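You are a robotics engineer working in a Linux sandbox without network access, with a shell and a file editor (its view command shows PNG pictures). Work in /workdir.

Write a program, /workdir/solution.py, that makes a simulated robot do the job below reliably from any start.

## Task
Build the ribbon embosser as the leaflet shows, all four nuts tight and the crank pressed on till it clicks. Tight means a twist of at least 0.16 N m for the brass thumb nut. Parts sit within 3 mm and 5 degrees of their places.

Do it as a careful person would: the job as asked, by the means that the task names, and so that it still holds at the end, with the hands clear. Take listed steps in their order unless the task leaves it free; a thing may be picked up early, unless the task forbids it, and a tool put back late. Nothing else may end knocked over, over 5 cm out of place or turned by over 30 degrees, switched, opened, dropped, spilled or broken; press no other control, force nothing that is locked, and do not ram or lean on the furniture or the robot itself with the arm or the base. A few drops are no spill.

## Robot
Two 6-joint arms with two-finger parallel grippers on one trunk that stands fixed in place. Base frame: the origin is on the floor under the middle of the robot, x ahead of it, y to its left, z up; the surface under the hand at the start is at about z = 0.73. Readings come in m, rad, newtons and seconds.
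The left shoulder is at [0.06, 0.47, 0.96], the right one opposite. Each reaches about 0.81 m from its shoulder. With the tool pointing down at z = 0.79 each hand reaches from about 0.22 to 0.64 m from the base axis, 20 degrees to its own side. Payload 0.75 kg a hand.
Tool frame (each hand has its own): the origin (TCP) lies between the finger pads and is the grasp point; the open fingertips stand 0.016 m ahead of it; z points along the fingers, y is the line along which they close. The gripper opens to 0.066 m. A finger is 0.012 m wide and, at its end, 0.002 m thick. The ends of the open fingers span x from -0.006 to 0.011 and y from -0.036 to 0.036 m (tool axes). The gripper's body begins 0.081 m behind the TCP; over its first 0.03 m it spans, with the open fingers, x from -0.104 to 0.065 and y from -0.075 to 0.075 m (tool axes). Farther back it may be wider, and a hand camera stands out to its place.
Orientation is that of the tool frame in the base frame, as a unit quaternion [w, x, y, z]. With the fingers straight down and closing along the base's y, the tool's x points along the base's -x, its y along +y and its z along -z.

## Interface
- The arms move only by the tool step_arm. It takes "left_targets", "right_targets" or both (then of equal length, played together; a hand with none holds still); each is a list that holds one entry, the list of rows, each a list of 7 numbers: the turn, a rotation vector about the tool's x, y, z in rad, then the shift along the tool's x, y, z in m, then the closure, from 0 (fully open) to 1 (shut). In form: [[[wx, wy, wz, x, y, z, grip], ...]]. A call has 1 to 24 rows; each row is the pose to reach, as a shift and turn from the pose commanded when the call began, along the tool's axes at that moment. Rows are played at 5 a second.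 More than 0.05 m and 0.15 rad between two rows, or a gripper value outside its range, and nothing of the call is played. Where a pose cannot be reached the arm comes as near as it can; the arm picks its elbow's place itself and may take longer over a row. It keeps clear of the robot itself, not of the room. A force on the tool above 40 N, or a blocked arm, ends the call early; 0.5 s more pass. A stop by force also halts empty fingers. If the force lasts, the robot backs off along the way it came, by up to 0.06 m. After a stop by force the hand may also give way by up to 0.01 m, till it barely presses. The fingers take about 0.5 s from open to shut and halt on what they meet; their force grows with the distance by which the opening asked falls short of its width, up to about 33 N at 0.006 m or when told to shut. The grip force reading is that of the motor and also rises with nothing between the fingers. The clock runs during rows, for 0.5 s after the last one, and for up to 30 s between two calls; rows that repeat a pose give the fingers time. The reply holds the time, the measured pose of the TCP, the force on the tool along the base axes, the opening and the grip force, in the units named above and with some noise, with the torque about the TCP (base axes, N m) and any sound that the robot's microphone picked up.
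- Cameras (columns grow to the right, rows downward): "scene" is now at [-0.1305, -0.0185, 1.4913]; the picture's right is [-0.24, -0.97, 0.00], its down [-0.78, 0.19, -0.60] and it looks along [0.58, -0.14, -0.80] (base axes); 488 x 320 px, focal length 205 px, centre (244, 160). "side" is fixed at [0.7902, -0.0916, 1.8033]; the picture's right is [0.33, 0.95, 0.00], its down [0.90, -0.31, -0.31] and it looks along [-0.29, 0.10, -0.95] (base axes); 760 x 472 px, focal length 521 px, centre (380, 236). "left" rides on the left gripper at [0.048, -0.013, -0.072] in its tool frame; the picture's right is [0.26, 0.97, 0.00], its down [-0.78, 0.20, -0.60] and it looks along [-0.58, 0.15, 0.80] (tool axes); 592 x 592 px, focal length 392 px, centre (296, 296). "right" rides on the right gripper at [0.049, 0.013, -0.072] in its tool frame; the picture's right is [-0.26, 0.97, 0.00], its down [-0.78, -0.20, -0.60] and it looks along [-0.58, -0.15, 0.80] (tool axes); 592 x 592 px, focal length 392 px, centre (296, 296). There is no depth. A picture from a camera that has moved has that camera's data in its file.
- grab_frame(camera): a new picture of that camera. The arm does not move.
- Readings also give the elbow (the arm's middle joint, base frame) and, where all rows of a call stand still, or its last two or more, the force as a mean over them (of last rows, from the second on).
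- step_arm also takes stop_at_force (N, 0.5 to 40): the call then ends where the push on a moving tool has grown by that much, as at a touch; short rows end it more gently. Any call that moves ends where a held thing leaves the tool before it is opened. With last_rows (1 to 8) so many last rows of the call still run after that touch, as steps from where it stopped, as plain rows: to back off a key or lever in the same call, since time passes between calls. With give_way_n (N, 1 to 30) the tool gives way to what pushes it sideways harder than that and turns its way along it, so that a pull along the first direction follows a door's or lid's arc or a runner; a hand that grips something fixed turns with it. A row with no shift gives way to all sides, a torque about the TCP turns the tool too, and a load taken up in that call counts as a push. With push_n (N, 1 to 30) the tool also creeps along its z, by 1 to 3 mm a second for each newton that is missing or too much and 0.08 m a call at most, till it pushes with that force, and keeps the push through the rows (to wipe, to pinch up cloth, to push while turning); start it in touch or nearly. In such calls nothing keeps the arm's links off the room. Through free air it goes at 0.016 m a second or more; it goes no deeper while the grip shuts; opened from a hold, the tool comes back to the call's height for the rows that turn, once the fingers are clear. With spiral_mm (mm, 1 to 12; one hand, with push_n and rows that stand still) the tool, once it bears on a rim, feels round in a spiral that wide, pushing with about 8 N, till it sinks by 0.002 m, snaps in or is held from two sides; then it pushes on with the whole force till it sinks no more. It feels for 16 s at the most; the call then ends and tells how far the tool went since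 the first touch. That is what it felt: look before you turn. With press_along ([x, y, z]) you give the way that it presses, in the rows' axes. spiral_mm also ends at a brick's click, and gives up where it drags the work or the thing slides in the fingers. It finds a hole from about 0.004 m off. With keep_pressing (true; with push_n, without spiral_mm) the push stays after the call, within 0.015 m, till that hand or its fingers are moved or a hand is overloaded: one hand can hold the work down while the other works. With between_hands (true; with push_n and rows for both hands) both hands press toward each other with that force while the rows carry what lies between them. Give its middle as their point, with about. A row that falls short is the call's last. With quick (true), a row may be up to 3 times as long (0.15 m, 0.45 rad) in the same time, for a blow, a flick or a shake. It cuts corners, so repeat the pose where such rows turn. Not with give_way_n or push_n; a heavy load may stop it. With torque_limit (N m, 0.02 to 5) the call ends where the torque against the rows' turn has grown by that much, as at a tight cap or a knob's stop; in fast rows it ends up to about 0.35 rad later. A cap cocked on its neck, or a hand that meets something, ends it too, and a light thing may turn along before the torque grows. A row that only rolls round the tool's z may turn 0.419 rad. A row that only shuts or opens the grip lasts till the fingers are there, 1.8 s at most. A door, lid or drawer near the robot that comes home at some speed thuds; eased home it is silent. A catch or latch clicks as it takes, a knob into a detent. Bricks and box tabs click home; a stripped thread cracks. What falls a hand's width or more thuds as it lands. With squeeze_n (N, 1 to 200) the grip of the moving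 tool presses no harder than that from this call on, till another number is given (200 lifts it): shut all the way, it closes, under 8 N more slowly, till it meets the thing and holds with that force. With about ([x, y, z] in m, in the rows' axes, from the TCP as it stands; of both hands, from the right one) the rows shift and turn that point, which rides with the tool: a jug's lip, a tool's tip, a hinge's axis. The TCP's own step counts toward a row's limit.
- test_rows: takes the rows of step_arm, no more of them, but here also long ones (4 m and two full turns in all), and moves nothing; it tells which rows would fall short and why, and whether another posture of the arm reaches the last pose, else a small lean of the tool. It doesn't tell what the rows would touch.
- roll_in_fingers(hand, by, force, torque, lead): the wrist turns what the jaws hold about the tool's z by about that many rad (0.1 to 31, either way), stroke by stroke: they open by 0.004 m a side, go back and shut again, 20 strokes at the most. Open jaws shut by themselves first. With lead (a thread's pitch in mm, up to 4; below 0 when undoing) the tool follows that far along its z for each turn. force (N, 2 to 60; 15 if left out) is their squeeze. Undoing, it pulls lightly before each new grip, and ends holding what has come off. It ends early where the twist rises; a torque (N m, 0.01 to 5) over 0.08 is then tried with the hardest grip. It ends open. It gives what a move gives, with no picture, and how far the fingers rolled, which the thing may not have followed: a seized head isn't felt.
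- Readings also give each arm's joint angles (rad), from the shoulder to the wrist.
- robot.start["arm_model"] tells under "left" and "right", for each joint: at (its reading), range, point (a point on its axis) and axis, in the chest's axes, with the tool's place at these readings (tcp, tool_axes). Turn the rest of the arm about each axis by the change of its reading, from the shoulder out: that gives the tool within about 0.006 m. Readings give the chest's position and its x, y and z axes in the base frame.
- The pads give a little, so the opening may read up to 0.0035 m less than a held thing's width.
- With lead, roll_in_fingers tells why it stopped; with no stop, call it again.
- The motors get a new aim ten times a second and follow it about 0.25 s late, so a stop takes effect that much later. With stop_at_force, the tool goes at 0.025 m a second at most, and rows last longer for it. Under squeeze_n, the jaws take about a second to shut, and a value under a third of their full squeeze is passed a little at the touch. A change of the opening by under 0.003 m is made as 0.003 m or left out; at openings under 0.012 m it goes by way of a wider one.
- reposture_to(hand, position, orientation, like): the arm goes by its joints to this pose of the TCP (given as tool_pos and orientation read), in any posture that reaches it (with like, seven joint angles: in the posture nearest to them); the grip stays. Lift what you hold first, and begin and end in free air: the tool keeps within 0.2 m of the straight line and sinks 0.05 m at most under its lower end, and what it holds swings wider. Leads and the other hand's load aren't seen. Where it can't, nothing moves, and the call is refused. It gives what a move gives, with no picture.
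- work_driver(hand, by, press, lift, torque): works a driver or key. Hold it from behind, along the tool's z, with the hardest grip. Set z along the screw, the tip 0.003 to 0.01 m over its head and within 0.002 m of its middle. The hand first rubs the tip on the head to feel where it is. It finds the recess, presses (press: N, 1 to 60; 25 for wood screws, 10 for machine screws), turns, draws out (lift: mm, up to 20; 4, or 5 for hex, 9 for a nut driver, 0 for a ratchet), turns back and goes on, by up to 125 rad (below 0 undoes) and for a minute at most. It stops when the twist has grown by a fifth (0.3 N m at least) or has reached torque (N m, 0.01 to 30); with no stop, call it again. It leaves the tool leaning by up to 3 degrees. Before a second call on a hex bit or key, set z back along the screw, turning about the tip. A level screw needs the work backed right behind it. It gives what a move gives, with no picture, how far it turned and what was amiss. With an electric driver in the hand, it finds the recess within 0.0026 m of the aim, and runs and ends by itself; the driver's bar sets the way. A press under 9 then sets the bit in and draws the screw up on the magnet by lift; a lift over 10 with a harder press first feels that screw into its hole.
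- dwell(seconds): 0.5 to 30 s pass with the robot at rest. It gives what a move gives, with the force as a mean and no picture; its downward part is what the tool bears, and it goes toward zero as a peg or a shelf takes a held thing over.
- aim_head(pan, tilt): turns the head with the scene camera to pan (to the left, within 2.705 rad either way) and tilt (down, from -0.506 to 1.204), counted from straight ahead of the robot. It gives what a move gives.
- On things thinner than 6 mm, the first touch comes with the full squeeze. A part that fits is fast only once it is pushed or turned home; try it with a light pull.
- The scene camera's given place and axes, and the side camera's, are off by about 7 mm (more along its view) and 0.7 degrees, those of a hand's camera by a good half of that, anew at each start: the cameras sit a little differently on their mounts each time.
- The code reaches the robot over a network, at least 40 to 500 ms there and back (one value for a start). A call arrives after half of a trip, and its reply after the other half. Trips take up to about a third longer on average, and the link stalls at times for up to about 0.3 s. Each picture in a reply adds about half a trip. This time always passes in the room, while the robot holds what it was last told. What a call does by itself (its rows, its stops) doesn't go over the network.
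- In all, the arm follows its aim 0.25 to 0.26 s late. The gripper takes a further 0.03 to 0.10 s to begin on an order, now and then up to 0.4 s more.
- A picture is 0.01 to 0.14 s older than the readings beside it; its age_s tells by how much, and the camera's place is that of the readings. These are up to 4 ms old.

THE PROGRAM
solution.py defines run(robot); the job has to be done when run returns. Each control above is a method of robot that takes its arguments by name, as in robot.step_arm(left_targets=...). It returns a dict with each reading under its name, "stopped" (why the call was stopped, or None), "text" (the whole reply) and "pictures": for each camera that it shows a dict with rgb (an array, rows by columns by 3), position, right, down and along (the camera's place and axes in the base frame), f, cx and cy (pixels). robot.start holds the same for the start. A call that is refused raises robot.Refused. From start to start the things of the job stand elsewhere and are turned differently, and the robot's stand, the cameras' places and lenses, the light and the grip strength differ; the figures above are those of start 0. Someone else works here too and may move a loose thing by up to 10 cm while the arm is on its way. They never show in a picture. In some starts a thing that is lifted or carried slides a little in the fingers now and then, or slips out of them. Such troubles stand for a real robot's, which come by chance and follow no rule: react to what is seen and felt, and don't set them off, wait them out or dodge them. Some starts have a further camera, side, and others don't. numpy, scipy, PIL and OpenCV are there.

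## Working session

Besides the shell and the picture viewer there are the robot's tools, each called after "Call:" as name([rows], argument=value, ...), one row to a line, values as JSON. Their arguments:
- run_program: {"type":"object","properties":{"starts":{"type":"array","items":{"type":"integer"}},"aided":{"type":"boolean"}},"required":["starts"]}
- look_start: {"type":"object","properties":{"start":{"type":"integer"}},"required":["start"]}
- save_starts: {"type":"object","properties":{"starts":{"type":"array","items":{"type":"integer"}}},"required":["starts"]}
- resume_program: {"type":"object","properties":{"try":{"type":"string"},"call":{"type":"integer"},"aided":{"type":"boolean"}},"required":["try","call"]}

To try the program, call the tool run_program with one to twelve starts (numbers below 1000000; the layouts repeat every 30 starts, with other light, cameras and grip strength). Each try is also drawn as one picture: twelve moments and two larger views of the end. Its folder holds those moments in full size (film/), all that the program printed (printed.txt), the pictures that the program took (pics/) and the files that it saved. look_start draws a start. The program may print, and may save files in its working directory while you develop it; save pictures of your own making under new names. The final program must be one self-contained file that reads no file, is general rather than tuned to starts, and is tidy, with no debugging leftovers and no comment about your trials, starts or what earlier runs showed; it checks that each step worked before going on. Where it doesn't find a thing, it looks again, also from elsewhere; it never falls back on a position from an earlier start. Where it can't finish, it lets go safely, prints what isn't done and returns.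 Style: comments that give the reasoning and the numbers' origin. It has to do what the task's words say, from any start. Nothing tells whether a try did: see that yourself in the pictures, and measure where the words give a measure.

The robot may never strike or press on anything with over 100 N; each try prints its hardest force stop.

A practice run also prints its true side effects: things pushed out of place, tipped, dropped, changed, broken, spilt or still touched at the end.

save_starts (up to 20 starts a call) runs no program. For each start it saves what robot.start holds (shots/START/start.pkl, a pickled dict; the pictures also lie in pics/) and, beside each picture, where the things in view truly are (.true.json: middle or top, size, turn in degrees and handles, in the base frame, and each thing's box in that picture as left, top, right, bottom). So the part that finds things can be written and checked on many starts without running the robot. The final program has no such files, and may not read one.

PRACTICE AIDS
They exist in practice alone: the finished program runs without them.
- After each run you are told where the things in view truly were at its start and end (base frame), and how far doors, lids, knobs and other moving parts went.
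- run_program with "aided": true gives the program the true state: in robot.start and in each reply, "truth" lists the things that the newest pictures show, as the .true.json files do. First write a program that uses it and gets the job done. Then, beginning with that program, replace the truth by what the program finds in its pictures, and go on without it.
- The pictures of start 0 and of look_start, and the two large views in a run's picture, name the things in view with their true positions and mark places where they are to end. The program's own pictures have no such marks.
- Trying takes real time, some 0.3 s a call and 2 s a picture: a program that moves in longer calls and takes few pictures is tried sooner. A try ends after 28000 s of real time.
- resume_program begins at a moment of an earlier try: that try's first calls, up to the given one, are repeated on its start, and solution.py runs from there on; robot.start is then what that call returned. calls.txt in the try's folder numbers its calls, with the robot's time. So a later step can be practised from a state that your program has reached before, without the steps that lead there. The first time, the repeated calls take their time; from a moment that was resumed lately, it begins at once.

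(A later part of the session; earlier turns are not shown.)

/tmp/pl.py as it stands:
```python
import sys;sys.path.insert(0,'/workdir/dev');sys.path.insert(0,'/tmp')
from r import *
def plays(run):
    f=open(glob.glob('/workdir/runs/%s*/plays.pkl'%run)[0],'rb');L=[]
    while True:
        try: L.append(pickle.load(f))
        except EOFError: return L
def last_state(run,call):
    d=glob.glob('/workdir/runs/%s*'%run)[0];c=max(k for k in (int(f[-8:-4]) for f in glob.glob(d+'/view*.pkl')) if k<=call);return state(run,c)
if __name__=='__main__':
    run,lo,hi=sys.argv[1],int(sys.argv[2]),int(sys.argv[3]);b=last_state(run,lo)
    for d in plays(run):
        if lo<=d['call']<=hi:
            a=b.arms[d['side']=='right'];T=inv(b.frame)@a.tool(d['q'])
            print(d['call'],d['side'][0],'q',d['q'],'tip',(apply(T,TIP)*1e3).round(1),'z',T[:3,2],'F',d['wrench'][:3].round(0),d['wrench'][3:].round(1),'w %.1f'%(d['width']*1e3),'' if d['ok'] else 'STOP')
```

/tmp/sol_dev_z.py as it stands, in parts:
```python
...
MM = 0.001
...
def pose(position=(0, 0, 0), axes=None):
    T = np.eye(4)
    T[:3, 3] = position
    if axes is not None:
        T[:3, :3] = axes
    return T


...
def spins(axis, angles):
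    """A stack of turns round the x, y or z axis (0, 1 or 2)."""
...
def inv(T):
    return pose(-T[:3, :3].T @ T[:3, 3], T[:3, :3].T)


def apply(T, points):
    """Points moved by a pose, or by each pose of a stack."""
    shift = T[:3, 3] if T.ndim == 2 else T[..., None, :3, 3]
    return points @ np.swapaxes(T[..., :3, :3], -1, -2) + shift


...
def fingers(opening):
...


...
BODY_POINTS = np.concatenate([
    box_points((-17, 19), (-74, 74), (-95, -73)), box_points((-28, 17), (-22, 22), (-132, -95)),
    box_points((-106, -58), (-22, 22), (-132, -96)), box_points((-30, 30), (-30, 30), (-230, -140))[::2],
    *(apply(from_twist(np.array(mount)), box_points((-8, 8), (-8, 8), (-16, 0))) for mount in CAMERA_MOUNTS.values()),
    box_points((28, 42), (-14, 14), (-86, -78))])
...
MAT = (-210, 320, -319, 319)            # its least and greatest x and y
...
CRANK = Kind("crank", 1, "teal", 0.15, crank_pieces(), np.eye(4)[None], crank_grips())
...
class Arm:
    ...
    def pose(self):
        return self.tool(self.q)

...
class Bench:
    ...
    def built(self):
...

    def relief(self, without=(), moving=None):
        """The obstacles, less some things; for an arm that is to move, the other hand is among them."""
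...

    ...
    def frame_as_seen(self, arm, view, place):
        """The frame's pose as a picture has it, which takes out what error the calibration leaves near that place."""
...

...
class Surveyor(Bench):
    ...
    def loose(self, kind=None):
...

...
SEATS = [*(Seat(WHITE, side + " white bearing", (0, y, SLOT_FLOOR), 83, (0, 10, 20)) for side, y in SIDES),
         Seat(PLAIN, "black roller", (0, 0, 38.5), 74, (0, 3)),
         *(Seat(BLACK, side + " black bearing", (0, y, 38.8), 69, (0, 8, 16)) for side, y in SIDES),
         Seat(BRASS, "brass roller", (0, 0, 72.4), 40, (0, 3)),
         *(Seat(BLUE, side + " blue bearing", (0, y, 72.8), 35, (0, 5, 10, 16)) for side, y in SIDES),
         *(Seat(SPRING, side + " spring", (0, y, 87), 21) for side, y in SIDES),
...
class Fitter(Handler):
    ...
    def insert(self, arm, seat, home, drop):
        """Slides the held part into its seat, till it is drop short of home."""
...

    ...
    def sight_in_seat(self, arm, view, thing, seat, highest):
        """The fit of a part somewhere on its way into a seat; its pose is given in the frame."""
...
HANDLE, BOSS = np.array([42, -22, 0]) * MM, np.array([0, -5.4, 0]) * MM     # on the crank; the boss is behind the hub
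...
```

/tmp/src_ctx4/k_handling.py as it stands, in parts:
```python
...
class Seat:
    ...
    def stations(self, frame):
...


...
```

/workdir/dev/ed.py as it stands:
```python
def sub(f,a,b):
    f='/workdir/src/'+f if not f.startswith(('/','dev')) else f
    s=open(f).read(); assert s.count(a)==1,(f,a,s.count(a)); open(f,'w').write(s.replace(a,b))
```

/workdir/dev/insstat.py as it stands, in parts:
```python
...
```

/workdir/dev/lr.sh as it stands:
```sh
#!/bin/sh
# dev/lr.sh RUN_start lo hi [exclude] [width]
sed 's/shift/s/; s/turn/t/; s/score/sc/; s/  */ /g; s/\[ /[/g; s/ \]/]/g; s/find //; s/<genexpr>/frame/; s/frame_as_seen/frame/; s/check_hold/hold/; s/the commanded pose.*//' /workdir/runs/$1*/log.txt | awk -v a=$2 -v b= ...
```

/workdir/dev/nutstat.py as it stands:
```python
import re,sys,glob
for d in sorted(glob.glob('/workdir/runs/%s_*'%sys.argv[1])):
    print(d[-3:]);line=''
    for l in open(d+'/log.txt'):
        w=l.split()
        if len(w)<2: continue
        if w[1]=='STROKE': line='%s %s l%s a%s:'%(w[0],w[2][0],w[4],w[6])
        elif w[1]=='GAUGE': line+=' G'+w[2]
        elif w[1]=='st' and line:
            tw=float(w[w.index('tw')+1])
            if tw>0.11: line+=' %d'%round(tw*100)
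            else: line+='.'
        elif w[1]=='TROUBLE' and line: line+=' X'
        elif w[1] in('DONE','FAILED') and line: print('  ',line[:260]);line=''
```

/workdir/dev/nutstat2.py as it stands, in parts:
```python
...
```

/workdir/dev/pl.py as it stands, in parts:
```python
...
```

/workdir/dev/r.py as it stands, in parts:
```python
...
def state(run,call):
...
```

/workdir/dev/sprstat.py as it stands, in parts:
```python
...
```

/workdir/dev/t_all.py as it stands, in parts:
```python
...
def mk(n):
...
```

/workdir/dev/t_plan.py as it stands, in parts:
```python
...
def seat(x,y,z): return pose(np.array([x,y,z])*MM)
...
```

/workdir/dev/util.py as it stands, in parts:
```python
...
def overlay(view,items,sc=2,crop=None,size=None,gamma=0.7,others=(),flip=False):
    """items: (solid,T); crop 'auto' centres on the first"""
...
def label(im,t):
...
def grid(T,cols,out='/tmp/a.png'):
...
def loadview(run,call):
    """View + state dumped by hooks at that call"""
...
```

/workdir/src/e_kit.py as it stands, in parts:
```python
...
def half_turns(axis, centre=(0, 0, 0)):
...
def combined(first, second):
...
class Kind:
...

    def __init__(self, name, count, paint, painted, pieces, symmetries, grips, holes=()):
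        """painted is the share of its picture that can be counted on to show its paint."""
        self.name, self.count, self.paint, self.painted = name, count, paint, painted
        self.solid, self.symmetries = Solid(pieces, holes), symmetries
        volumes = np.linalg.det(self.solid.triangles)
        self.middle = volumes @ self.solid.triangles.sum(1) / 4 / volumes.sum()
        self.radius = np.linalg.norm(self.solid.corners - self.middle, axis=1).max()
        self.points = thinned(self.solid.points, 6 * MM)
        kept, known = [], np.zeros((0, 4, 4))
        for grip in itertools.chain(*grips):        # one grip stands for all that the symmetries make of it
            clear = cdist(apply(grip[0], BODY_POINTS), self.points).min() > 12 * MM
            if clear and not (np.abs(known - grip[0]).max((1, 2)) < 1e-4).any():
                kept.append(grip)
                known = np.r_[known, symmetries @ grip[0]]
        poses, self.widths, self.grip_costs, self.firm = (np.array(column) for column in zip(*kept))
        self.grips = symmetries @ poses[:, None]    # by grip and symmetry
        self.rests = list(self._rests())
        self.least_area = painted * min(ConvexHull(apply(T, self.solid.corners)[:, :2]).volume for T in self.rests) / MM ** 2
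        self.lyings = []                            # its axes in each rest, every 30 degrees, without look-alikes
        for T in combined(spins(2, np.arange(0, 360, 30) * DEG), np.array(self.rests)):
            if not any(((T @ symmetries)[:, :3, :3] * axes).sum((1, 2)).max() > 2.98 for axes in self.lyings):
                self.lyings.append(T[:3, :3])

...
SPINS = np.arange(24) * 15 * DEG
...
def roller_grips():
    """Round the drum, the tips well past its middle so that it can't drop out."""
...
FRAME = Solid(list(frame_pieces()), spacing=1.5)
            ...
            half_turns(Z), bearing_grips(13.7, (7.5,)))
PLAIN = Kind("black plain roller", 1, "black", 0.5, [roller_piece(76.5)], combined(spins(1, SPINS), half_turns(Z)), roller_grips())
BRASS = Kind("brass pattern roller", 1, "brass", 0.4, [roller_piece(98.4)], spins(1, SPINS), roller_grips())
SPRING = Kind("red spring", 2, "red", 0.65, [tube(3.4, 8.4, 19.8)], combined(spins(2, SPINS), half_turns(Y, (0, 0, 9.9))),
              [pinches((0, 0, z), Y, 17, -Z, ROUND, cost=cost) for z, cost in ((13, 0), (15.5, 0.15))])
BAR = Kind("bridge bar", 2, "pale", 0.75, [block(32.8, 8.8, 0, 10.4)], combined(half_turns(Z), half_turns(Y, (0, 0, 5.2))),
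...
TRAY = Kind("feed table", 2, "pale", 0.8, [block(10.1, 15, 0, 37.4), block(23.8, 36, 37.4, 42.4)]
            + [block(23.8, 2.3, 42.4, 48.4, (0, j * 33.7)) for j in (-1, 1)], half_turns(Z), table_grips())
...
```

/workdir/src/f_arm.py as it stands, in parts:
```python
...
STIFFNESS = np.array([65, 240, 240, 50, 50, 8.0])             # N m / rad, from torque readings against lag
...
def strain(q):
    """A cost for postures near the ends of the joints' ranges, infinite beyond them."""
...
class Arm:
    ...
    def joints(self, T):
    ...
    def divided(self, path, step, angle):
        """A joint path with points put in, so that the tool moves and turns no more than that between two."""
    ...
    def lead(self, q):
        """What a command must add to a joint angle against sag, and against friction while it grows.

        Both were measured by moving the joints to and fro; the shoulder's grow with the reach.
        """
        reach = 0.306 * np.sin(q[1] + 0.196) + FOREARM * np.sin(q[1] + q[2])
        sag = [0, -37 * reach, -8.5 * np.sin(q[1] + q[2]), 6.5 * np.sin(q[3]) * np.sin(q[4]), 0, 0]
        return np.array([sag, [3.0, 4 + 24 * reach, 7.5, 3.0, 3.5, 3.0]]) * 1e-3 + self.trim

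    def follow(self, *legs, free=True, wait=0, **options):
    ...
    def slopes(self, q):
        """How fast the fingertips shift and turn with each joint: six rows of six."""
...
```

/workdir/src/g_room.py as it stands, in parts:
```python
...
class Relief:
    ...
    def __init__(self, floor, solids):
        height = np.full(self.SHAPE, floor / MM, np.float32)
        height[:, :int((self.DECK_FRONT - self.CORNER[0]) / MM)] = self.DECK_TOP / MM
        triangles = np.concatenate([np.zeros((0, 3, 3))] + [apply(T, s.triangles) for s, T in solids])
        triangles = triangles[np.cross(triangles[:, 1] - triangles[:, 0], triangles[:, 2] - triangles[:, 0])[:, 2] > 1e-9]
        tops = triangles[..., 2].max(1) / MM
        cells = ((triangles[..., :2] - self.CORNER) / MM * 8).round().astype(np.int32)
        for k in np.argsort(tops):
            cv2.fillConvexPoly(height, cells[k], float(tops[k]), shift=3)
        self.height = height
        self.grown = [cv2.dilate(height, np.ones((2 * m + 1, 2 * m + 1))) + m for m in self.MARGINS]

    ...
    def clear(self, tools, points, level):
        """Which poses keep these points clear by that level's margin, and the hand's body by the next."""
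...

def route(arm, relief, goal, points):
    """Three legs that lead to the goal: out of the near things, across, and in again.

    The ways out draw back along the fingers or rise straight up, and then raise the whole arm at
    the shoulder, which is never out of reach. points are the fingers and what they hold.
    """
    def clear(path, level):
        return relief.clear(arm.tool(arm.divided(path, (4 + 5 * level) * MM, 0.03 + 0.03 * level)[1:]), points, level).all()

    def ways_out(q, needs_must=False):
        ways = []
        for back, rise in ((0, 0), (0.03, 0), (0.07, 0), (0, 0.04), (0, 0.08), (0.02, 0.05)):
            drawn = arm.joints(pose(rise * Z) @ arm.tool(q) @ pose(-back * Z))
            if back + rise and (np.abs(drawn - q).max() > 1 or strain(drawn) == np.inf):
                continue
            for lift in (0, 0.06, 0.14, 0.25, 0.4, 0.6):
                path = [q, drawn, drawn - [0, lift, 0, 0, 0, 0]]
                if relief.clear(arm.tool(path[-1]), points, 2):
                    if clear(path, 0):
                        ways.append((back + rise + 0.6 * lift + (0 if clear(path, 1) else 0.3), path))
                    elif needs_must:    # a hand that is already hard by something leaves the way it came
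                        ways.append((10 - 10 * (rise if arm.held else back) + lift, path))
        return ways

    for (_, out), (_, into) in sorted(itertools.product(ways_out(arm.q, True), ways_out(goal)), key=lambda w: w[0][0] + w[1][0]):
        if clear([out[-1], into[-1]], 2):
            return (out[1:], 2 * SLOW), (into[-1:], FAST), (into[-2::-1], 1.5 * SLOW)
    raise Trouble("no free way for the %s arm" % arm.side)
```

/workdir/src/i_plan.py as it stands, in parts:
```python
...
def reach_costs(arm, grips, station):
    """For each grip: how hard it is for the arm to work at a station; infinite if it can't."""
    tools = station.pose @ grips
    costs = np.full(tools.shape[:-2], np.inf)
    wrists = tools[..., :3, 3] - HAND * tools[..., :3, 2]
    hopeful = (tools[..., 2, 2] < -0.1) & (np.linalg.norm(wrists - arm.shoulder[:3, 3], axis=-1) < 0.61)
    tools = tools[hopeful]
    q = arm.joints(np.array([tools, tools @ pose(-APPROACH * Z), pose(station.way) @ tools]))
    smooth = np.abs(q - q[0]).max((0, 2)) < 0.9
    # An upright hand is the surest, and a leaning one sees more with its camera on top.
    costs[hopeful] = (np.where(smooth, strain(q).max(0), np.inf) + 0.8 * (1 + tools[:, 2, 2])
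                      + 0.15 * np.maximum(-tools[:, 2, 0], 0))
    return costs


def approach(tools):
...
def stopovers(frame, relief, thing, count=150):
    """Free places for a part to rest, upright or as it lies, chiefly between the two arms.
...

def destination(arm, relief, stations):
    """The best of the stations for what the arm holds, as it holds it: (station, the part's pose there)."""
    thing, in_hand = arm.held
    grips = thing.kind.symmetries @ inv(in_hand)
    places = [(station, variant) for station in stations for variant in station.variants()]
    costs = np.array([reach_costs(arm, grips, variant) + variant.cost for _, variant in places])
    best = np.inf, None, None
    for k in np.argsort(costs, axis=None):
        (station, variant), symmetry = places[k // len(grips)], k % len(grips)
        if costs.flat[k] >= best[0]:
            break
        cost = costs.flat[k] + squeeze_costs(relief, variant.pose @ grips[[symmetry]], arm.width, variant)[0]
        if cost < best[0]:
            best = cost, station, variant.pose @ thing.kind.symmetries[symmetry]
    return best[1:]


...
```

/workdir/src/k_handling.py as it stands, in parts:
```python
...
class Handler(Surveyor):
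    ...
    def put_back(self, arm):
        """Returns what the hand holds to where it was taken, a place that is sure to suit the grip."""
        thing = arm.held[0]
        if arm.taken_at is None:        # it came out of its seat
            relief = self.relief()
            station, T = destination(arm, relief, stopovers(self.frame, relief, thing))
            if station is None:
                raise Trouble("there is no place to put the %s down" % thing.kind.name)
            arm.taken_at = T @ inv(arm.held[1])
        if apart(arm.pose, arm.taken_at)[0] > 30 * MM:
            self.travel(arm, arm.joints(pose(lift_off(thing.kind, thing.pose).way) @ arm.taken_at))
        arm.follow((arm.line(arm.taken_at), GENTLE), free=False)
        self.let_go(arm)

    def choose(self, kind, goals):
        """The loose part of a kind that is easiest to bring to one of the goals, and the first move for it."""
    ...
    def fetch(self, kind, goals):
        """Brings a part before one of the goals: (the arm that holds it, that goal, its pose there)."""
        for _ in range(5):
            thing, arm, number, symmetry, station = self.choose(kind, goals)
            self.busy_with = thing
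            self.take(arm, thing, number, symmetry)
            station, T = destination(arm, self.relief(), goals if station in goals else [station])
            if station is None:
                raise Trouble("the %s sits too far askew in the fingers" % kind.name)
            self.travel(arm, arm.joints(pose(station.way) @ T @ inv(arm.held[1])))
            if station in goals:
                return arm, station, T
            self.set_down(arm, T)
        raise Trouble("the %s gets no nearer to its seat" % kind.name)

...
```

```bash
cd /workdir && for s in 300 302 305 306 313 317 326; do echo == $s; c=$(grep "PLAN crank" runs/031_start$s/log.txt | head -1 | cut -d' ' -f1); dev/lr.sh 031_start$s $c 2000 "refit|frame sc|hold sc|SAVED|fitted|PLAN|sight|take_stock" 110 | grep -E "grip|HOME|snap|press|bring|st " | head -16; done 2>&1 | cut -c1-100; python3 dev/pl.py 031_start317 1066 1083 | cut -c1-170
```

```text
== 300
1201 HOME? 0.86 n 432 [-0.02 0.05 -0.45] [0.2 -0.34 0.16]
1210 grip width 20.7 force 26.3 miss [1.08 -0.6 -0.74] lean 19
1219 bring [0.9 -115.92 71.13] miss [-1.2 3.96 1.23] [-16.5 -10.7 1.9]
1220 press [0. 2.5 -0.] tip [39.39 -129.19 77.29] w 20.7 [7.4 2.4 -2.1] [-0.23 0.2 0.07]
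1221 bring [0.31 -102.38 72.] miss [-0.62 3.22 0.36] [-16.8 -11.1 2.]
1222 grip width 21.5 force 5.9 miss [2.9 -0.95 0.44] lean 24
1223 st [7.97 -131.59 25.26] w 21.5 tw -0.00 d -5
1229 HOME? 0.64 n 366 [-0.3 -4.81 -2.73] [8.12 -0.79 -0.93]
1235 TEXT step_arm None ['heard: snap']
1235 grip width 53.8 force 26.0 miss [0.7 7.5 1.41] lean 55
1236 press [0. 0. -0.] tip [-17.21 -77.38 67.25] w 53.4 [-1.5 -2.6 -0.8] [-0.19 0.06 -0.19]
1241 HOME? 0.63 n 289 [-1.24 -0.15 0.04] [-0.91 0.33 -1.48]
== 302
955 HOME? 0.87 n 430 [-0.06 -0.03 -0.35] [-0.11 -0.33 -0.18]
965 grip width 20.6 force 28.8 miss [-0.89 -1.43 -0.61] lean 20
976 bring [3.28 -117.51 69.74] miss [-2.83 6.06 2.61] [-12.4 -8.7 1.4]
977 press [0. 2.5 0.] tip [46.34 -136.81 68.03] w 20.6 [1. -2.7 -0.6] [-0.35 0.16 0.32]
978 press [0.1 5. 0.] tip [48.35 -134.9 68.69] w 20.6 [11.2 -1.2 -1.4] [-0.35 0.23 0.55]
979 bring [-0.67 -123.72 71.67] miss [0.96 -3.29 0.67] [17.6 9.1 -4.6]
983 bring [1.88 -116.2 71.37] miss [-1.49 5.19 0.92] [-17.6 -10.4 1.5]
984 press [0. 2.5 0.] tip [42.69 -127.32 71.48] w 20.6 [11.5 5.2 -0.7] [-0.25 0.11 0.13]
985 bring [1.19 -101.16 72.48] miss [-0.84 2.94 -0.19] [-16.7 -9.7 1.8]
986 grip width 21.4 force 5.8 miss [1.4 -1.33 0.51] lean 20
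987 st [4.75 -128.39 25.64] w 21.8 tw 0.00 d -6
993 HOME? 0.67 n 359 [2.8 -5.16 -2.07] [5.05 -9.34 -1.08]
999 TEXT step_arm None ['heard: snap']
999 grip width 53.4 force 29.1 miss [2.57 4.75 0.81] lean 55
1000 press [0. 0. 0.] tip [-17.17 -77.79 65.43] w 53.2 [2.6 4.1 -1.9] [-0.24 0.03 -0.31]
1005 HOME? 0.66 n 288 [-0.21 0.14 0.33] [0.45 -0.62 -0.19]
== 305
1037 HOME? 0.78 n 289 [-0.72 -0.55 -0.18] [0.15 -0.53 0.73]
1046 grip width 20.5 force 31.3 miss [-1.27 -1.95 0.46] lean 20
1055 bring [-0.04 -112.34 72.38] miss [-0.15 0.02 0.13] [-17.5 -10.2 2.]
1056 bring [-0.61 -101.27 72.26] miss [0.44 1.74 0.25] [-10.2 -6.6 3.3]
1057 grip width 21.2 force 5.7 miss [1.26 0.17 0.31] lean 28
1058 st [-1.27 -124.84 24.75] w 21.6 tw -0.04 d 2
1065 HOME? 0.65 n 379 [-0.41 -3.13 -2.24] [5.44 -0.67 -0.38]
1070 TEXT step_arm None ['heard: snap']
1070 grip width 53.3 force 30.6 miss [1.06 2.58 -0.52] lean 55
1071 press [0. 0. 0.] tip [-14.17 -77.87 66.73] w 52.9 [-0.3 1.4 -1.3] [-0.25 -0.24 -0.65]
1076 HOME? 0.65 n 290 [-0.49 0.42 0.15] [0.86 -1.6 0.3]
== 306
951 HOME? 0.81 n 430 [-0.2 0.28 -0.74] [0.32 -0.65 0.22]
959 grip width 20.7 force 25.7 miss [-0.54 -0.72 -0.3] lean 20
969 bring [1.95 -114.69 72.5] miss [-3.22 4.27 0.06] [-15.8 -10.3 2.6]
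970 press [0. 2.5 0.] tip [40.61 -128.6 64.49] w 20.7 [-9.5 -6.4 -3.1] [0.08 -0.33 -0.06]
971 bring [0.78 -101.47 72.43] miss [-2.06 3.83 0.14] [-17. -12.2 2.7]
972 grip width 21.1 force 5.5 miss [1.8 -2.19 0.46] lean 19
973 st [1.09 -125.22 25.02] w 21.8 tw -0.02 d -1
980 HOME? 0.64 n 379 [-1.46 -1.9 -2.52] [5.07 0.04 -1.01]
985 TEXT step_arm None ['heard: snap']
985 grip width 53.4 force 26.2 miss [0.04 4.72 1.2] lean 55
986 press [0. 0. -0.] tip [-15.29 -77.32 68.3] w 53.4 [-0.3 -0.5 -1.7] [-0.16 0.02 -0.16]
990 HOME? 0.64 n 289 [-1.31 0.33 0.44] [0.61 -0.9 -0.71]
== 313
1009 HOME? 0.88 n 432 [0.03 0.02 -0.04] [0.15 -0.06 0.02]
1019 grip width 20.5 force 30.1 miss [-0.3 -1.77 0.08] lean 19
1029 bring [-0.37 -113.5 72.02] miss [0.12 0.64 0.36] [-15.5 -7. 0.4]
1030 bring [0.3 -102.48 71.99] miss [-0.57 2.41 0.39] [-17.8 -7.6 0.5]
1031 grip width 21.3 force 5.6 miss [2.29 -0.68 0.05] lean 19
1032 st [3.36 -127.75 27.49] w 21.5 tw 0.04 d -6
1038 HOME? 0.69 n 381 [-1.81 -1.71 -2.65] [5.63 1.18 -0.65]
1043 TEXT step_arm None ['heard: snap']
1043 grip width 53.7 force 29.8 miss [-0.66 4.89 0.5] lean 55
1044 press [-0. 0. -0.] tip [-15.76 -77.38 67.94] w 53.5 [-0.4 1. 0.1] [-0.26 0.19 -0.38]
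1048 HOME? 0.60 n 289 [-1.23 0.15 -0.34] [0.54 -1.49 -0.7]
== 317
1043 HOME? 0.91 n 334 [-0.18 -0.19 -0.56] [-0.43 -0.36 -0.21]
1052 grip width 20.7 force 27.3 miss [-0.63 -0.88 -0.27] lean 19
1063 bring [0.8 -113.04 71.73] miss [0.07 0.65 0.67] [-18.3 -9.1 1.3]
1064 bring [2.04 -102.85 71.39] miss [-1.16 3.27 1.01] [-17.3 -10.5 2.1]
1065 grip width 21.5 force 4.7 miss [3.02 -1.1 0.23] lean 24
1066 st [9.11 -131.51 25.54] w 21.8 tw 0.03 d -5
1072 HOME? 0.42 n 360 [0.67 -4.81 -5.43] [7.41 -4.02 -2.24]
1078 grip width 17.9 force 26.4 miss [3.64 23.99 6.54] lean 56
1079 press [0. 0. 0.] tip [-27.23 -61.93 65.23] w 17.9 [2. 0.8 -2.6] [0.04 0.05 0.17]
1080 press [0. 5. 0.] tip [-27.09 -61.39 65.38] w 17.9 [-3.4 -8.9 -1.] [-0.15 -0.45 -0.34]
1081 press [0.1 10. 0.] tip [-26.78 -60.18 65.69] w 17.9 [-3.9 -14.4 -1.3] [-0.21 -0.51 -0.59]
1082 press [0. 0. 0.] tip [-26.82 -61.37 65.3] w 17.9 [-0.3 1.3 1.1] [-0.14 -0.07 -0.26]
1089 HOME? 0.13 n 341 [14.73 -14.02 2.13] [-0.51 -22.08 1.4]
1091 HOME? 0.00 n 0 [-0. 0. -0.] [-0. 0. 0.]
1093 HOME? 0.11 n 404 [-15.84 2.6 2.7] [2.33 31.64 -1.69]
1095 HOME? 0.13 n 385 [-8.64 -1.15 -0.04] [0.07 5.85 0.98]
== 326
960 HOME? 0.85 n 332 [0.27 -0.54 -0.03] [0.14 -0.34 0.18]
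970 grip width 20.6 force 33.1 miss [-0.86 -1.1 -1.04] lean 20
981 bring [0.08 -122.09 71.84] miss [-1.37 6.1 0.49] [-13.1 -8.9 2.8]
982 press [0. 2.5 -0.] tip [39.66 -142.4 53.98] w 20.4 [11.4 2.3 -2.1] [-0.12 0.06 0.23]
983 press [0. 5. -0.] tip [40.07 -141.89 54.07] w 20.4 [-4.4 -8.4 -1.3] [-0.19 0.13 0.31]
984 bring [-2.86 -132.06 72.] miss [1.55 0.56 0.34] [18. 9.7 -6.]
990 bring [-0.04 -122.07 70.53] miss [-0.82 6. 1.72] [-15.1 -9.7 3.]
991 press [0. 2.5 -0.] tip [39.6 -142.26 53.55] w 20.4 [2.3 -2.3 -1.2] [-0.11 0.14 0.27]
992 press [0. 5. -0.] tip [40.08 -141.69 53.97] w 20.4 [-2.3 -7.9 -2.] [-0.16 -0.11 0.25]
993 bring [-0.62 -131.12 71.63] miss [-0.26 -0.45 0.63] [17.3 8. -5.7]
999 bring [0.02 -121.95 71.92] miss [-1.1 6.07 0.32] [-5.4 -6.7 4.]
1000 press [0. 2.5 -0.] tip [39.56 -142.43 54.23] w 20.4 [12.3 2.8 -3.1] [-0.1 0.13 0.19]
1001 press [0. 5. -0.] tip [40.36 -141.72 55.11] w 20.4 [-9.2 -11.6 -3.] [0.12 -0.22 0.08]
1002 bring [-0.2 -130.28 73.05] miss [-0.9 -1.1 -0.79] [14.8 6.8 -6.]
1006 bring [1.67 -121.71 71.51] miss [-1.6 5.83 0.74] [-14.5 -10.2 3.2]
1007 press [0. 2.5 -0.] tip [40.03 -138.3 55.85] w 20.4 [-6. -4.3 -4.2] [-0.05 -0.26 -0.13]
1066 r q [0.52 0.97 1.01 0.27 0.94 1.95] tip [   9.1 -131.5   25.5] z [ 0.04  0.35 -0.94] F [21. 10. -8.] [-0.1 -0.2 -0. ] w 21.8 
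1067 r q [0.52 0.96 1.01 0.27 0.95 1.95] tip [   8.7 -131.2   27.3] z [ 0.03  0.35 -0.94] F [ 2. -1. -8.] [ 0.1 -0.2 -0. ] w 21.8 
1068 r q [0.52 0.97 1.   0.27 0.95 1.95] tip [  10.3 -129.8   28.7] z [ 0.04  0.35 -0.94] F [ 4.  0. -5.] [ 0.1 -0.1 -0.1] w 21.8 
1069 r q [0.54 0.96 1.   0.28 0.95 1.95] tip [   1.9 -119.8   29.3] z [ 0.02  0.35 -0.94] F [-3. -2. -3.] [-0.  -0.2  0. ] w 42.9 
1070 r q [0.51 0.84 1.06 0.27 1.02 1.93] tip [   1.6 -139.1   82.4] z [ 0.03  0.36 -0.93] F [18. 10. -5.] [ 0.2 -0.2 -0.1] w 42.9 
1071 r q [ 0.38  0.87  1.19  0.81  1.02 -0.16] tip [  -7.3 -141.1   74.8] z [-0.07  0.7  -0.71] F [-13.  -6.   4.] [-0.1  0.2  0.2] w 65.9 
1074 r q [ 0.93  0.59  1.81 -1.86  0.46 -0.9 ] tip [-59.2 -94.6  94.1] z [ 0.79  0.22 -0.58] F [-6. -7.  6.] [ 0.  -0.1 -0.3] w 65.9 
1075 r q [ 0.9   0.66  1.73 -1.87  0.44 -0.92] tip [-37.1 -90.5  81.5] z [ 0.79  0.22 -0.58] F [-7. -8.  4.] [-0.1 -0.2 -0.1] w 65.9 
1076 r q [ 0.88  0.75  1.62 -1.85  0.42 -0.95] tip [-14.4 -81.9  63.9] z [ 0.79  0.21 -0.58] F [-8. -8.  4.] [-0.1 -0.2 -0.1] w 65.9 
1077 r q [ 0.87  0.75  1.62 -1.88  0.42 -0.92] tip [-12.8 -81.5  64.9] z [ 0.79  0.22 -0.57] F [1. 1. 4.] [0.  0.2 0.1] w 65.9 
1078 r q [ 0.91  0.75  1.62 -1.88  0.42 -0.93] tip [-27.3 -62.4  65.1] z [ 0.78  0.25 -0.57] F [-2.  5.  2.] [-0.  -0.  -0.2] w 17.9 
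1079 r q [ 0.91  0.75  1.62 -1.87  0.41 -0.93] tip [-27.2 -61.9  65.2] z [ 0.78  0.25 -0.57] F [ 2.  1. -3.] [0.  0.  0.2] w 17.9 
1080 r q [ 0.91  0.75  1.61 -1.86  0.41 -0.94] tip [-27.1 -61.4  65.4] z [ 0.78  0.25 -0.57] F [-3. -9. -1.] [-0.2 -0.4 -0.3] w 17.9 
1081 r q [ 0.91  0.75  1.61 -1.86  0.4  -0.93] tip [-26.8 -60.2  65.7] z [ 0.77  0.26 -0.58] F [ -4. -14.  -1.] [-0.2 -0.5 -0.6] w 17.9 
1082 r q [ 0.91  0.75  1.61 -1.87  0.4  -0.93] tip [-26.8 -61.4  65.3] z [ 0.77  0.26 -0.58] F [-0.  1.  1.] [-0.1 -0.1 -0.3] w 17.9 
1083 r q [ 0.91  0.75  1.61 -1.84  0.4  -0.95] tip [-27.5 -61.8  64.4] z [ 0.77  0.26 -0.58] F [-4. -4. -0.] [-0.  -0.1  0. ] w 65.5 
```

```bash
cd /workdir && cat > dev/cr1.py <<'EOF'
import sys;sys.path.insert(0,'/workdir/dev')
from pl import *
from util import *
T=[]
for run,c in (('031_start317',1072),('031_start317',1129),('031_start300',1229)):
    d=glob.glob('/workdir/runs/%s*'%run)[0];v=loadview(d,c);b=state(run,c);a=b.arms[1];seat=SEATS[-1];th=[t for t in b.things if t.kind is CRANK][0]
    fit=b.sight_in_seat(a,v,th,seat,0.012);print(fit.score,apply(fit.pose,BOSS)*1e3)
    F=b.frame_as_seen(a,v,seat.pose[:3,3])
    T.append(label(overlay(v,[(CRANK.solid,F@fit.pose)],size=530,crop=(96,30,496,430)),str(c)))
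grid(T,3)
EOF
OMP_NUM_THREADS=1 python3 dev/cr1.py
```

```text
0.4230774938594 [  -1.12 -112.06   67.27]
0.6737347998344267 [  -1.46 -110.78   69.9 ]
0.6371764003544 [  -0.63 -112.43   70.03]
```

View /tmp/a.png

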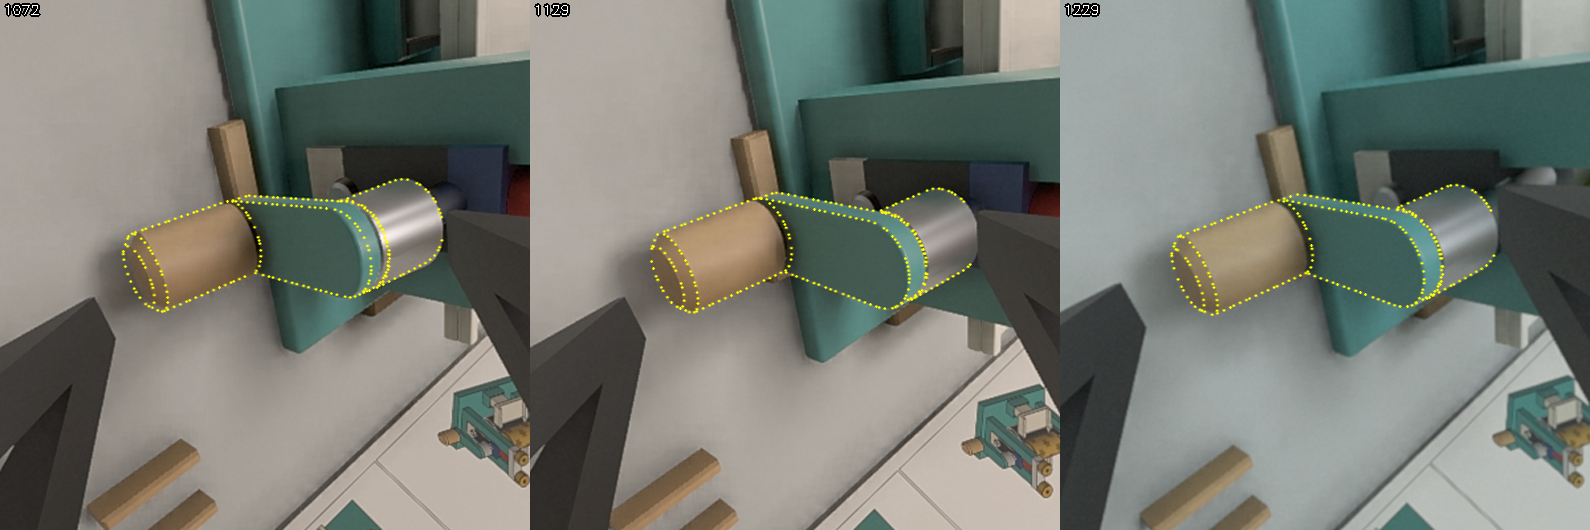

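```bash
cd /workdir
sed -n '/^def spread/,$p' src/c_view.py | head -130; cat dev/t_all.py
```

```text
def spread(T, shift, angle, axes=np.eye(3)):
    """Information matrix on a twist of T, from standard deviations along the given base axes."""
    B = np.kron(np.eye(2), axes.T @ T[:3, :3])
    return B.T @ np.diag(1 / np.r_[np.broadcast_to(angle, 3), np.broadcast_to(shift, 3)] ** 2) @ B


class Fit:
    """The pose at which a solid's edges lie on those of one or more pictures.

    It is drawn to the guess by the prior. The pictures' edges attract from reach pixels away at
    first, and from ever nearer. score is the share of the outline that ends up on an edge, and
    weakest is that share for the direction that does worst.
    Neighbouring points share their errors, so all together count as no more than worth points
    that are each a pixel unsure.
    """

    def __init__(self, views, solid, guess, prior, others=(), reach=8.0, start=None, pitch=3.0, worth=25):
        T = guess if start is None else start
        self.score, self.weakest, self.count, self.information = 0.0, 0.0, 0, prior
        blur, asides = reach / 2, np.zeros((len(views), 2))
        firmness = 1 / (1.2 * MM if len(views) > 1 else 1e-6) ** 2      # by so much two pictures disagree
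        while True:
            matches = {k: Match(v, solid, T, others, 2.5 * blur + 1 + 3 * (len(views) > 1), pitch) for k, v in enumerate(views)}
            seeing = [k for k, match in matches.items() if len(match.points)]
            if not seeing:
                break
            for _ in range(5):
                gap, trust, J, beside = zip(*(matches[k].pull(T, asides[k], blur) for k in seeing))
                gap, trust, J = np.concatenate(gap), np.concatenate(trust), np.c_[np.concatenate(J), block_diag(*beside)]
                w = trust / max(1.0, blur / 2) ** 2 / (1 + len(trust) / (worth * len(seeing)))
                information = block_diag(prior, firmness * np.eye(2 * len(seeing))) + (J.T * w) @ J
                back = np.r_[prior @ to_twist(inv(guess) @ T), firmness * asides[seeing].ravel()]
                step = np.linalg.solve(information, J.T @ (w * gap) - back)
                T, self.information = T @ from_twist(step[:6]), information[:6, :6]
                asides[seeing] += step[6:].reshape(-1, 2)
            if blur <= 0.8:
                hits = trust * np.exp(-gap ** 2) / 0.85
                normals = np.concatenate([matches[k].normal for k in seeing])
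                shares = np.linalg.solve(normals.T @ normals + 1e-3 * np.eye(2), (normals.T * hits) @ normals)
                self.score, self.weakest, self.count = hits.mean(), np.linalg.eigvals(shares).real.min(), len(hits)
                break
            blur = max(0.8, blur / 1.8)
        self.pose = T


DRAWS = np.random.default_rng(0).normal(size=(4000, 6)).astype(np.float32)


def scan(view, solid, guess, prior, others=(), slack=4, draws=2000):
    """Of random poses round a guess, the one whose outline meets most edges: (merit, pose)."""
    points, tangents = view.edges(solid, guess, others, pitch=slack + 1)
    if len(points) < 10:
        return 0.0, guess
    keep = np.linspace(0, len(points) - 1, min(len(points), 200)).astype(int)
    points, tangents = points[keep], tangents[keep]
    M = inv(view.camera) @ guess
    p = apply(M, points)
    uv = view.project(p)
    way = view.project(apply(M, points + tangents * 0.1 * MM)) - uv
    direction = np.round(np.arctan2(way[:, 0], -way[:, 1]) * 8 / np.pi).astype(np.int32) % 8
    twists = DRAWS[:draws] @ np.linalg.cholesky(np.linalg.inv(prior)).T.astype(np.float32)
    maps = view.edge_map(slack)
    index = direction
    for k, size in ((1, maps.shape[1]), (0, maps.shape[2])):       # pixels move linearly with small twists
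        slope = (M[k, :3] - p[:, k, None] / p[:, 2:] * M[2, :3]) * view.f / p[:, 2:]
        moved = twists @ np.c_[np.cross(points, slope), slope].T.astype(np.float32) + (uv[:, k] + 0.5).astype(np.float32)
        index = index * size + np.clip(moved, 0, size - 1).astype(np.int32)
    merit = maps.take(index).mean(1)
    return float(merit.max()), guess @ from_twist(twists[merit.argmax()].astype(float))


def find(view, solid, guess, prior, others=(), slack=4, worth=25):
    """A fit that also succeeds when the guess is many pixels off."""
    rough = scan(view, solid, guess, prior / 1.5, others, 2 * slack)[1]
    finer = scan(view, solid, rough, prior * 6, others, slack)[1]
    fits = [Fit([view], solid, guess, prior, others, reach=1.5 * slack, start=start, worth=worth) for start in (finer, guess)]
    return max(fits, key=lambda fit: fit.score)
# offline planning of all seats from surveyed poses
import sys;sys.path.insert(0,'/workdir/dev')
from util import *
globals().update(load('z'))
class R: pass
def mk(n):
    r=R();r.start=pickle.load(open('/workdir/shots/%d/start.pkl'%(n%30),'rb'));b=Builder(r)
    b.frame,th=pickle.load(open('/workdir/dev/found%d.pkl'%n,'rb'));b.things=[Thing(KINDS[k],T) for k,T in th];return b
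if __name__=='__main__':
  for n in map(int,sys.argv[1:]):
    b=mk(n);out=[];t0=time.time()
    for seat in SEATS:
        goals=seat.stations(b.frame);s=seat.kind.name[:3]+':'
        for hop in range(5):
            try: t,a,g,sy,st=b.choose(seat.kind,goals)
            except Trouble: s+='FAIL';t=b.loose(seat.kind)[0] if b.loose(seat.kind) else None;break
            tool=t.pose@t.kind.grips[g,sy];s+='%s%d'%(a.side[0].upper(),np.arccos(min(1,-tool[2,2]))/DEG)
            if st in goals: s+='g%d'%goals.index(st) if goals.index(st) else '';break
            a.held=t,inv(t.kind.grips[g,sy]);a.width=t.kind.widths[g];t.pose=destination(a,b.relief(),[st])[1];a.held=None;s+='>'
        if t: t.seat=seat.pose
        if seat.kind is NUT and t:
            a,tools=best_stroke(b.arms,b.relief([t]),b.frame@seat.pose);s+='[%s%.0f/%d]'%(a.side[0],np.arccos(-tools[0][2,2])/DEG,5*len(tools)-5)
        out.append(s)
    print(n,(b.frame[:2,3]*1e3).round(),'%.0fs'%(time.time()-t0),' '.join(out),flush=True)
```

```bash
cd /workdir && cp -r src /tmp/src_c8 && cat > /tmp/e1.py <<'EOF'
import sys;sys.path.insert(0,'/workdir/dev')
from ed import sub
# --- load
sub('e_kit.py','''    def __init__(self, name, count, paint, painted, pieces, symmetries, grips, holes=()):
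        """painted is the share of its picture that can be counted on to show its paint."""
        self.name, self.count, self.paint, self.painted = name, count, paint, painted
''','''    def __init__(self, name, count, paint, painted, pieces, symmetries, grips, holes=(), weight=0.0):
        """painted is the share of its picture that can be counted on to show its paint; weight is in N."""
        self.name, self.count, self.paint, self.painted, self.weight = name, count, paint, painted, weight
''')
sub('e_kit.py','''combined(spins(1, SPINS), half_turns(Z)), roller_grips())''','''combined(spins(1, SPINS), half_turns(Z)), roller_grips(),
             weight=2.0)''')
sub('e_kit.py','''spins(1, SPINS), roller_grips())
SPRING''','''spins(1, SPINS), roller_grips(), weight=5.0)
SPRING''')
sub('e_kit.py','((13, 0), (15.5, 0.15))','((15.5, 0), (13, 0.3))')
sub('f_arm.py','''        return np.array([sag, [3.0, 4 + 24 * reach, 7.5, 3.0, 3.5, 3.0]]) * 1e-3 + self.trim
''','''        lead = np.array([sag, [3.0, 4 + 24 * reach, 7.5, 3.0, 3.5, 3.0]]) * 1e-3 + self.trim
        if self.held and self.held[0].kind.weight:
            lead[0] += self.slopes(q)[:, 2] * self.held[0].kind.weight / STIFFNESS
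        return lead
''')
# --- cruise height
sub('g_room.py','''        self.height = height
''','''        self.floor, self.height = floor, height
''')
sub('g_room.py','''def route(arm, relief, goal, points):''','''CRUISE = 40 * MM        # over the table: above the pegs of the mat's cradles, which the relief lacks


def route(arm, relief, goal, points):''')
sub('g_room.py','''        return relief.clear(arm.tool(arm.divided(path, (4 + 5 * level) * MM, 0.03 + 0.03 * level)[1:]), points, level).all()
''','''        tools = arm.tool(arm.divided(path, (4 + 5 * level) * MM, 0.03 + 0.03 * level)[1:])
        return relief.clear(tools, points, level).all() and (level < 2 or apply(tools, points)[..., 2].min() > relief.floor + CRUISE)
''')
sub('g_room.py','''                if relief.clear(arm.tool(path[-1]), points, 2):''','''                if clear(path[-1:] * 2, 2):''')
# --- plan
sub('i_plan.py','np.where(smooth, strain(q).max(0), np.inf)','np.where(smooth, 2.5 * strain(q).max(0), np.inf)')
sub('i_plan.py','''def destination(arm, relief, stations):
    """The best of the stations for what the arm holds, as it holds it: (station, the part's pose there)."""''','''def destination(arm, relief, stations, width):
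    """The best of the stations for what the arm holds, as it holds it: (station, the part's pose there)."""''')
sub('i_plan.py','variant.pose @ grips[[symmetry]], arm.width, variant)','variant.pose @ grips[[symmetry]], width, variant)')
sub('k_handling.py','stopovers(self.frame, relief, thing))','stopovers(self.frame, relief, thing), arm.width)')
sub('k_handling.py','goals if station in goals else [station])','goals if station in goals else [station], kind.widths[number])')
EOF
python3 /tmp/e1.py; sed -i 's/destination(a,b.relief(),\[st\])/destination(a,b.relief(),[st],a.width)/' dev/t_all.py
cat > dev/t_tab.py <<'EOF'
# clearance of the table plans
import sys;sys.path.insert(0,'/workdir/dev')
from t_all import *
from scipy.spatial import cKDTree
for n in map(int,sys.argv[1:]):
    b=mk(n);out=[];t0=time.time()
    for seat in SEATS:
        if seat.kind is not TRAY:
            if seat.kind is not CRANK and b.loose(seat.kind): b.loose(seat.kind)[0].seat=seat.pose
            continue
        goals=seat.stations(b.frame);s=''
        for hop in range(5):
            try: t,a,g,sy,st=b.choose(seat.kind,goals)
            except Trouble: s+='FAIL';break
            a.held=t,inv(t.kind.grips[g,sy]);a.width=t.kind.widths[g];st2,T=destination(a,b.relief(),goals if st in goals else [st],a.width)
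            tool=T@inv(a.held[1]);a.held=None;s+='%s g%d'%(a.side[0].upper(),g)
            if st in goals:
                tree=cKDTree(np.concatenate([apply(U,S.points) for S,U in [(FRAME,b.frame)]+b.built()]))
                d=[tree.query(apply(approach(tool),P).reshape(-1,3))[0].min()*1e3 for P in (fingers(a.width+.007).points,BODY_POINTS)]
                q=a.joints(tool)
                s+=' goal%d clear %.1f %.1f strain %.2f q2 %.2f q3 %.2f'%(goals.index(st2),*d,strain(q),q[1],q[2]);break
            t.pose=T;s+='> '
        t.seat=seat.pose;out.append(s)
    print(n,(b.frame[:2,3]*1e3).round(),'%.0fs'%(time.time()-t0),' | '.join(out),flush=True)
EOF
export OMP_NUM_THREADS=1; (python3 dev/t_tab.py 0 22 27 35 66 103 > /tmp/o1 &  python3 dev/t_tab.py 137 170 206 238 249 > /tmp/o2; wait); cat /tmp/o1 /tmp/o2
```

```text
0 [562.  -3.] 12s R g378 goal5 clear 3.7 10.2 strain 0.49 q2 1.19 q3 0.89 | R g61 goal0 clear 16.8 22.6 strain 0.01 q2 0.79 q3 1.63
22 [558.  50.] 14s R g350> L g331 goal4 clear 2.5 18.3 strain 0.00 q2 1.12 q3 1.01 | R g311 goal0 clear 28.8 60.2 strain 0.01 q2 0.86 q3 1.52
27 [ 557. -150.] 8s R g264 goal1 clear 11.0 8.5 strain 0.00 q2 1.10 q3 1.00 | R g349 goal0 clear 15.0 21.6 strain 0.00 q2 0.59 q3 1.89
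35 [457.  -4.] 2s R g356 goal0 clear 6.0 7.5 strain 0.00 q2 1.05 q3 0.90 | R g353 goal1 clear 8.0 22.5 strain 0.00 q2 0.66 q3 1.90
66 [460.  -2.] 1s R g384 goal1 clear 10.7 17.0 strain 0.00 q2 1.00 q3 1.13 | R g353 goal1 clear 8.0 22.5 strain 0.00 q2 0.66 q3 1.89
103 [560. -46.] 7s R g405 goal5 clear 3.2 17.9 strain 0.06 q2 1.14 q3 0.97 | R g342 goal1 clear 15.3 54.1 strain 0.00 q2 0.74 q3 1.84
137 [554.  -4.] 11s R g378 goal5 clear 3.7 10.2 strain 0.12 q2 1.16 q3 0.97 | R g363> L g356 goal0 clear 8.0 21.9 strain 0.00 q2 0.84 q3 1.50
170 [514. -47.] 1s R g384 goal1 clear 6.6 14.2 strain 0.00 q2 1.11 q3 0.87 | R g353 goal1 clear 8.0 22.5 strain 0.00 q2 0.71 q3 1.80
206 [457.  -4.] 2s R g384 goal1 clear 10.7 17.0 strain 0.00 q2 1.00 q3 1.14 | R g300 goal1 clear 7.8 23.5 strain 0.00 q2 0.70 q3 1.80
238 [561. -98.] 8s R g406 goal1 clear 6.8 10.1 strain 0.00 q2 1.11 q3 0.89 | R g331 goal5 clear 2.5 7.7 strain 0.00 q2 0.98 q3 1.33
249 [466. -44.] 2s R g267 goal1 clear 8.1 23.5 strain 0.00 q2 0.95 q3 1.33 | R g288 goal1 clear 28.9 63.8 strain 0.03 q2 0.60 q3 2.16
```

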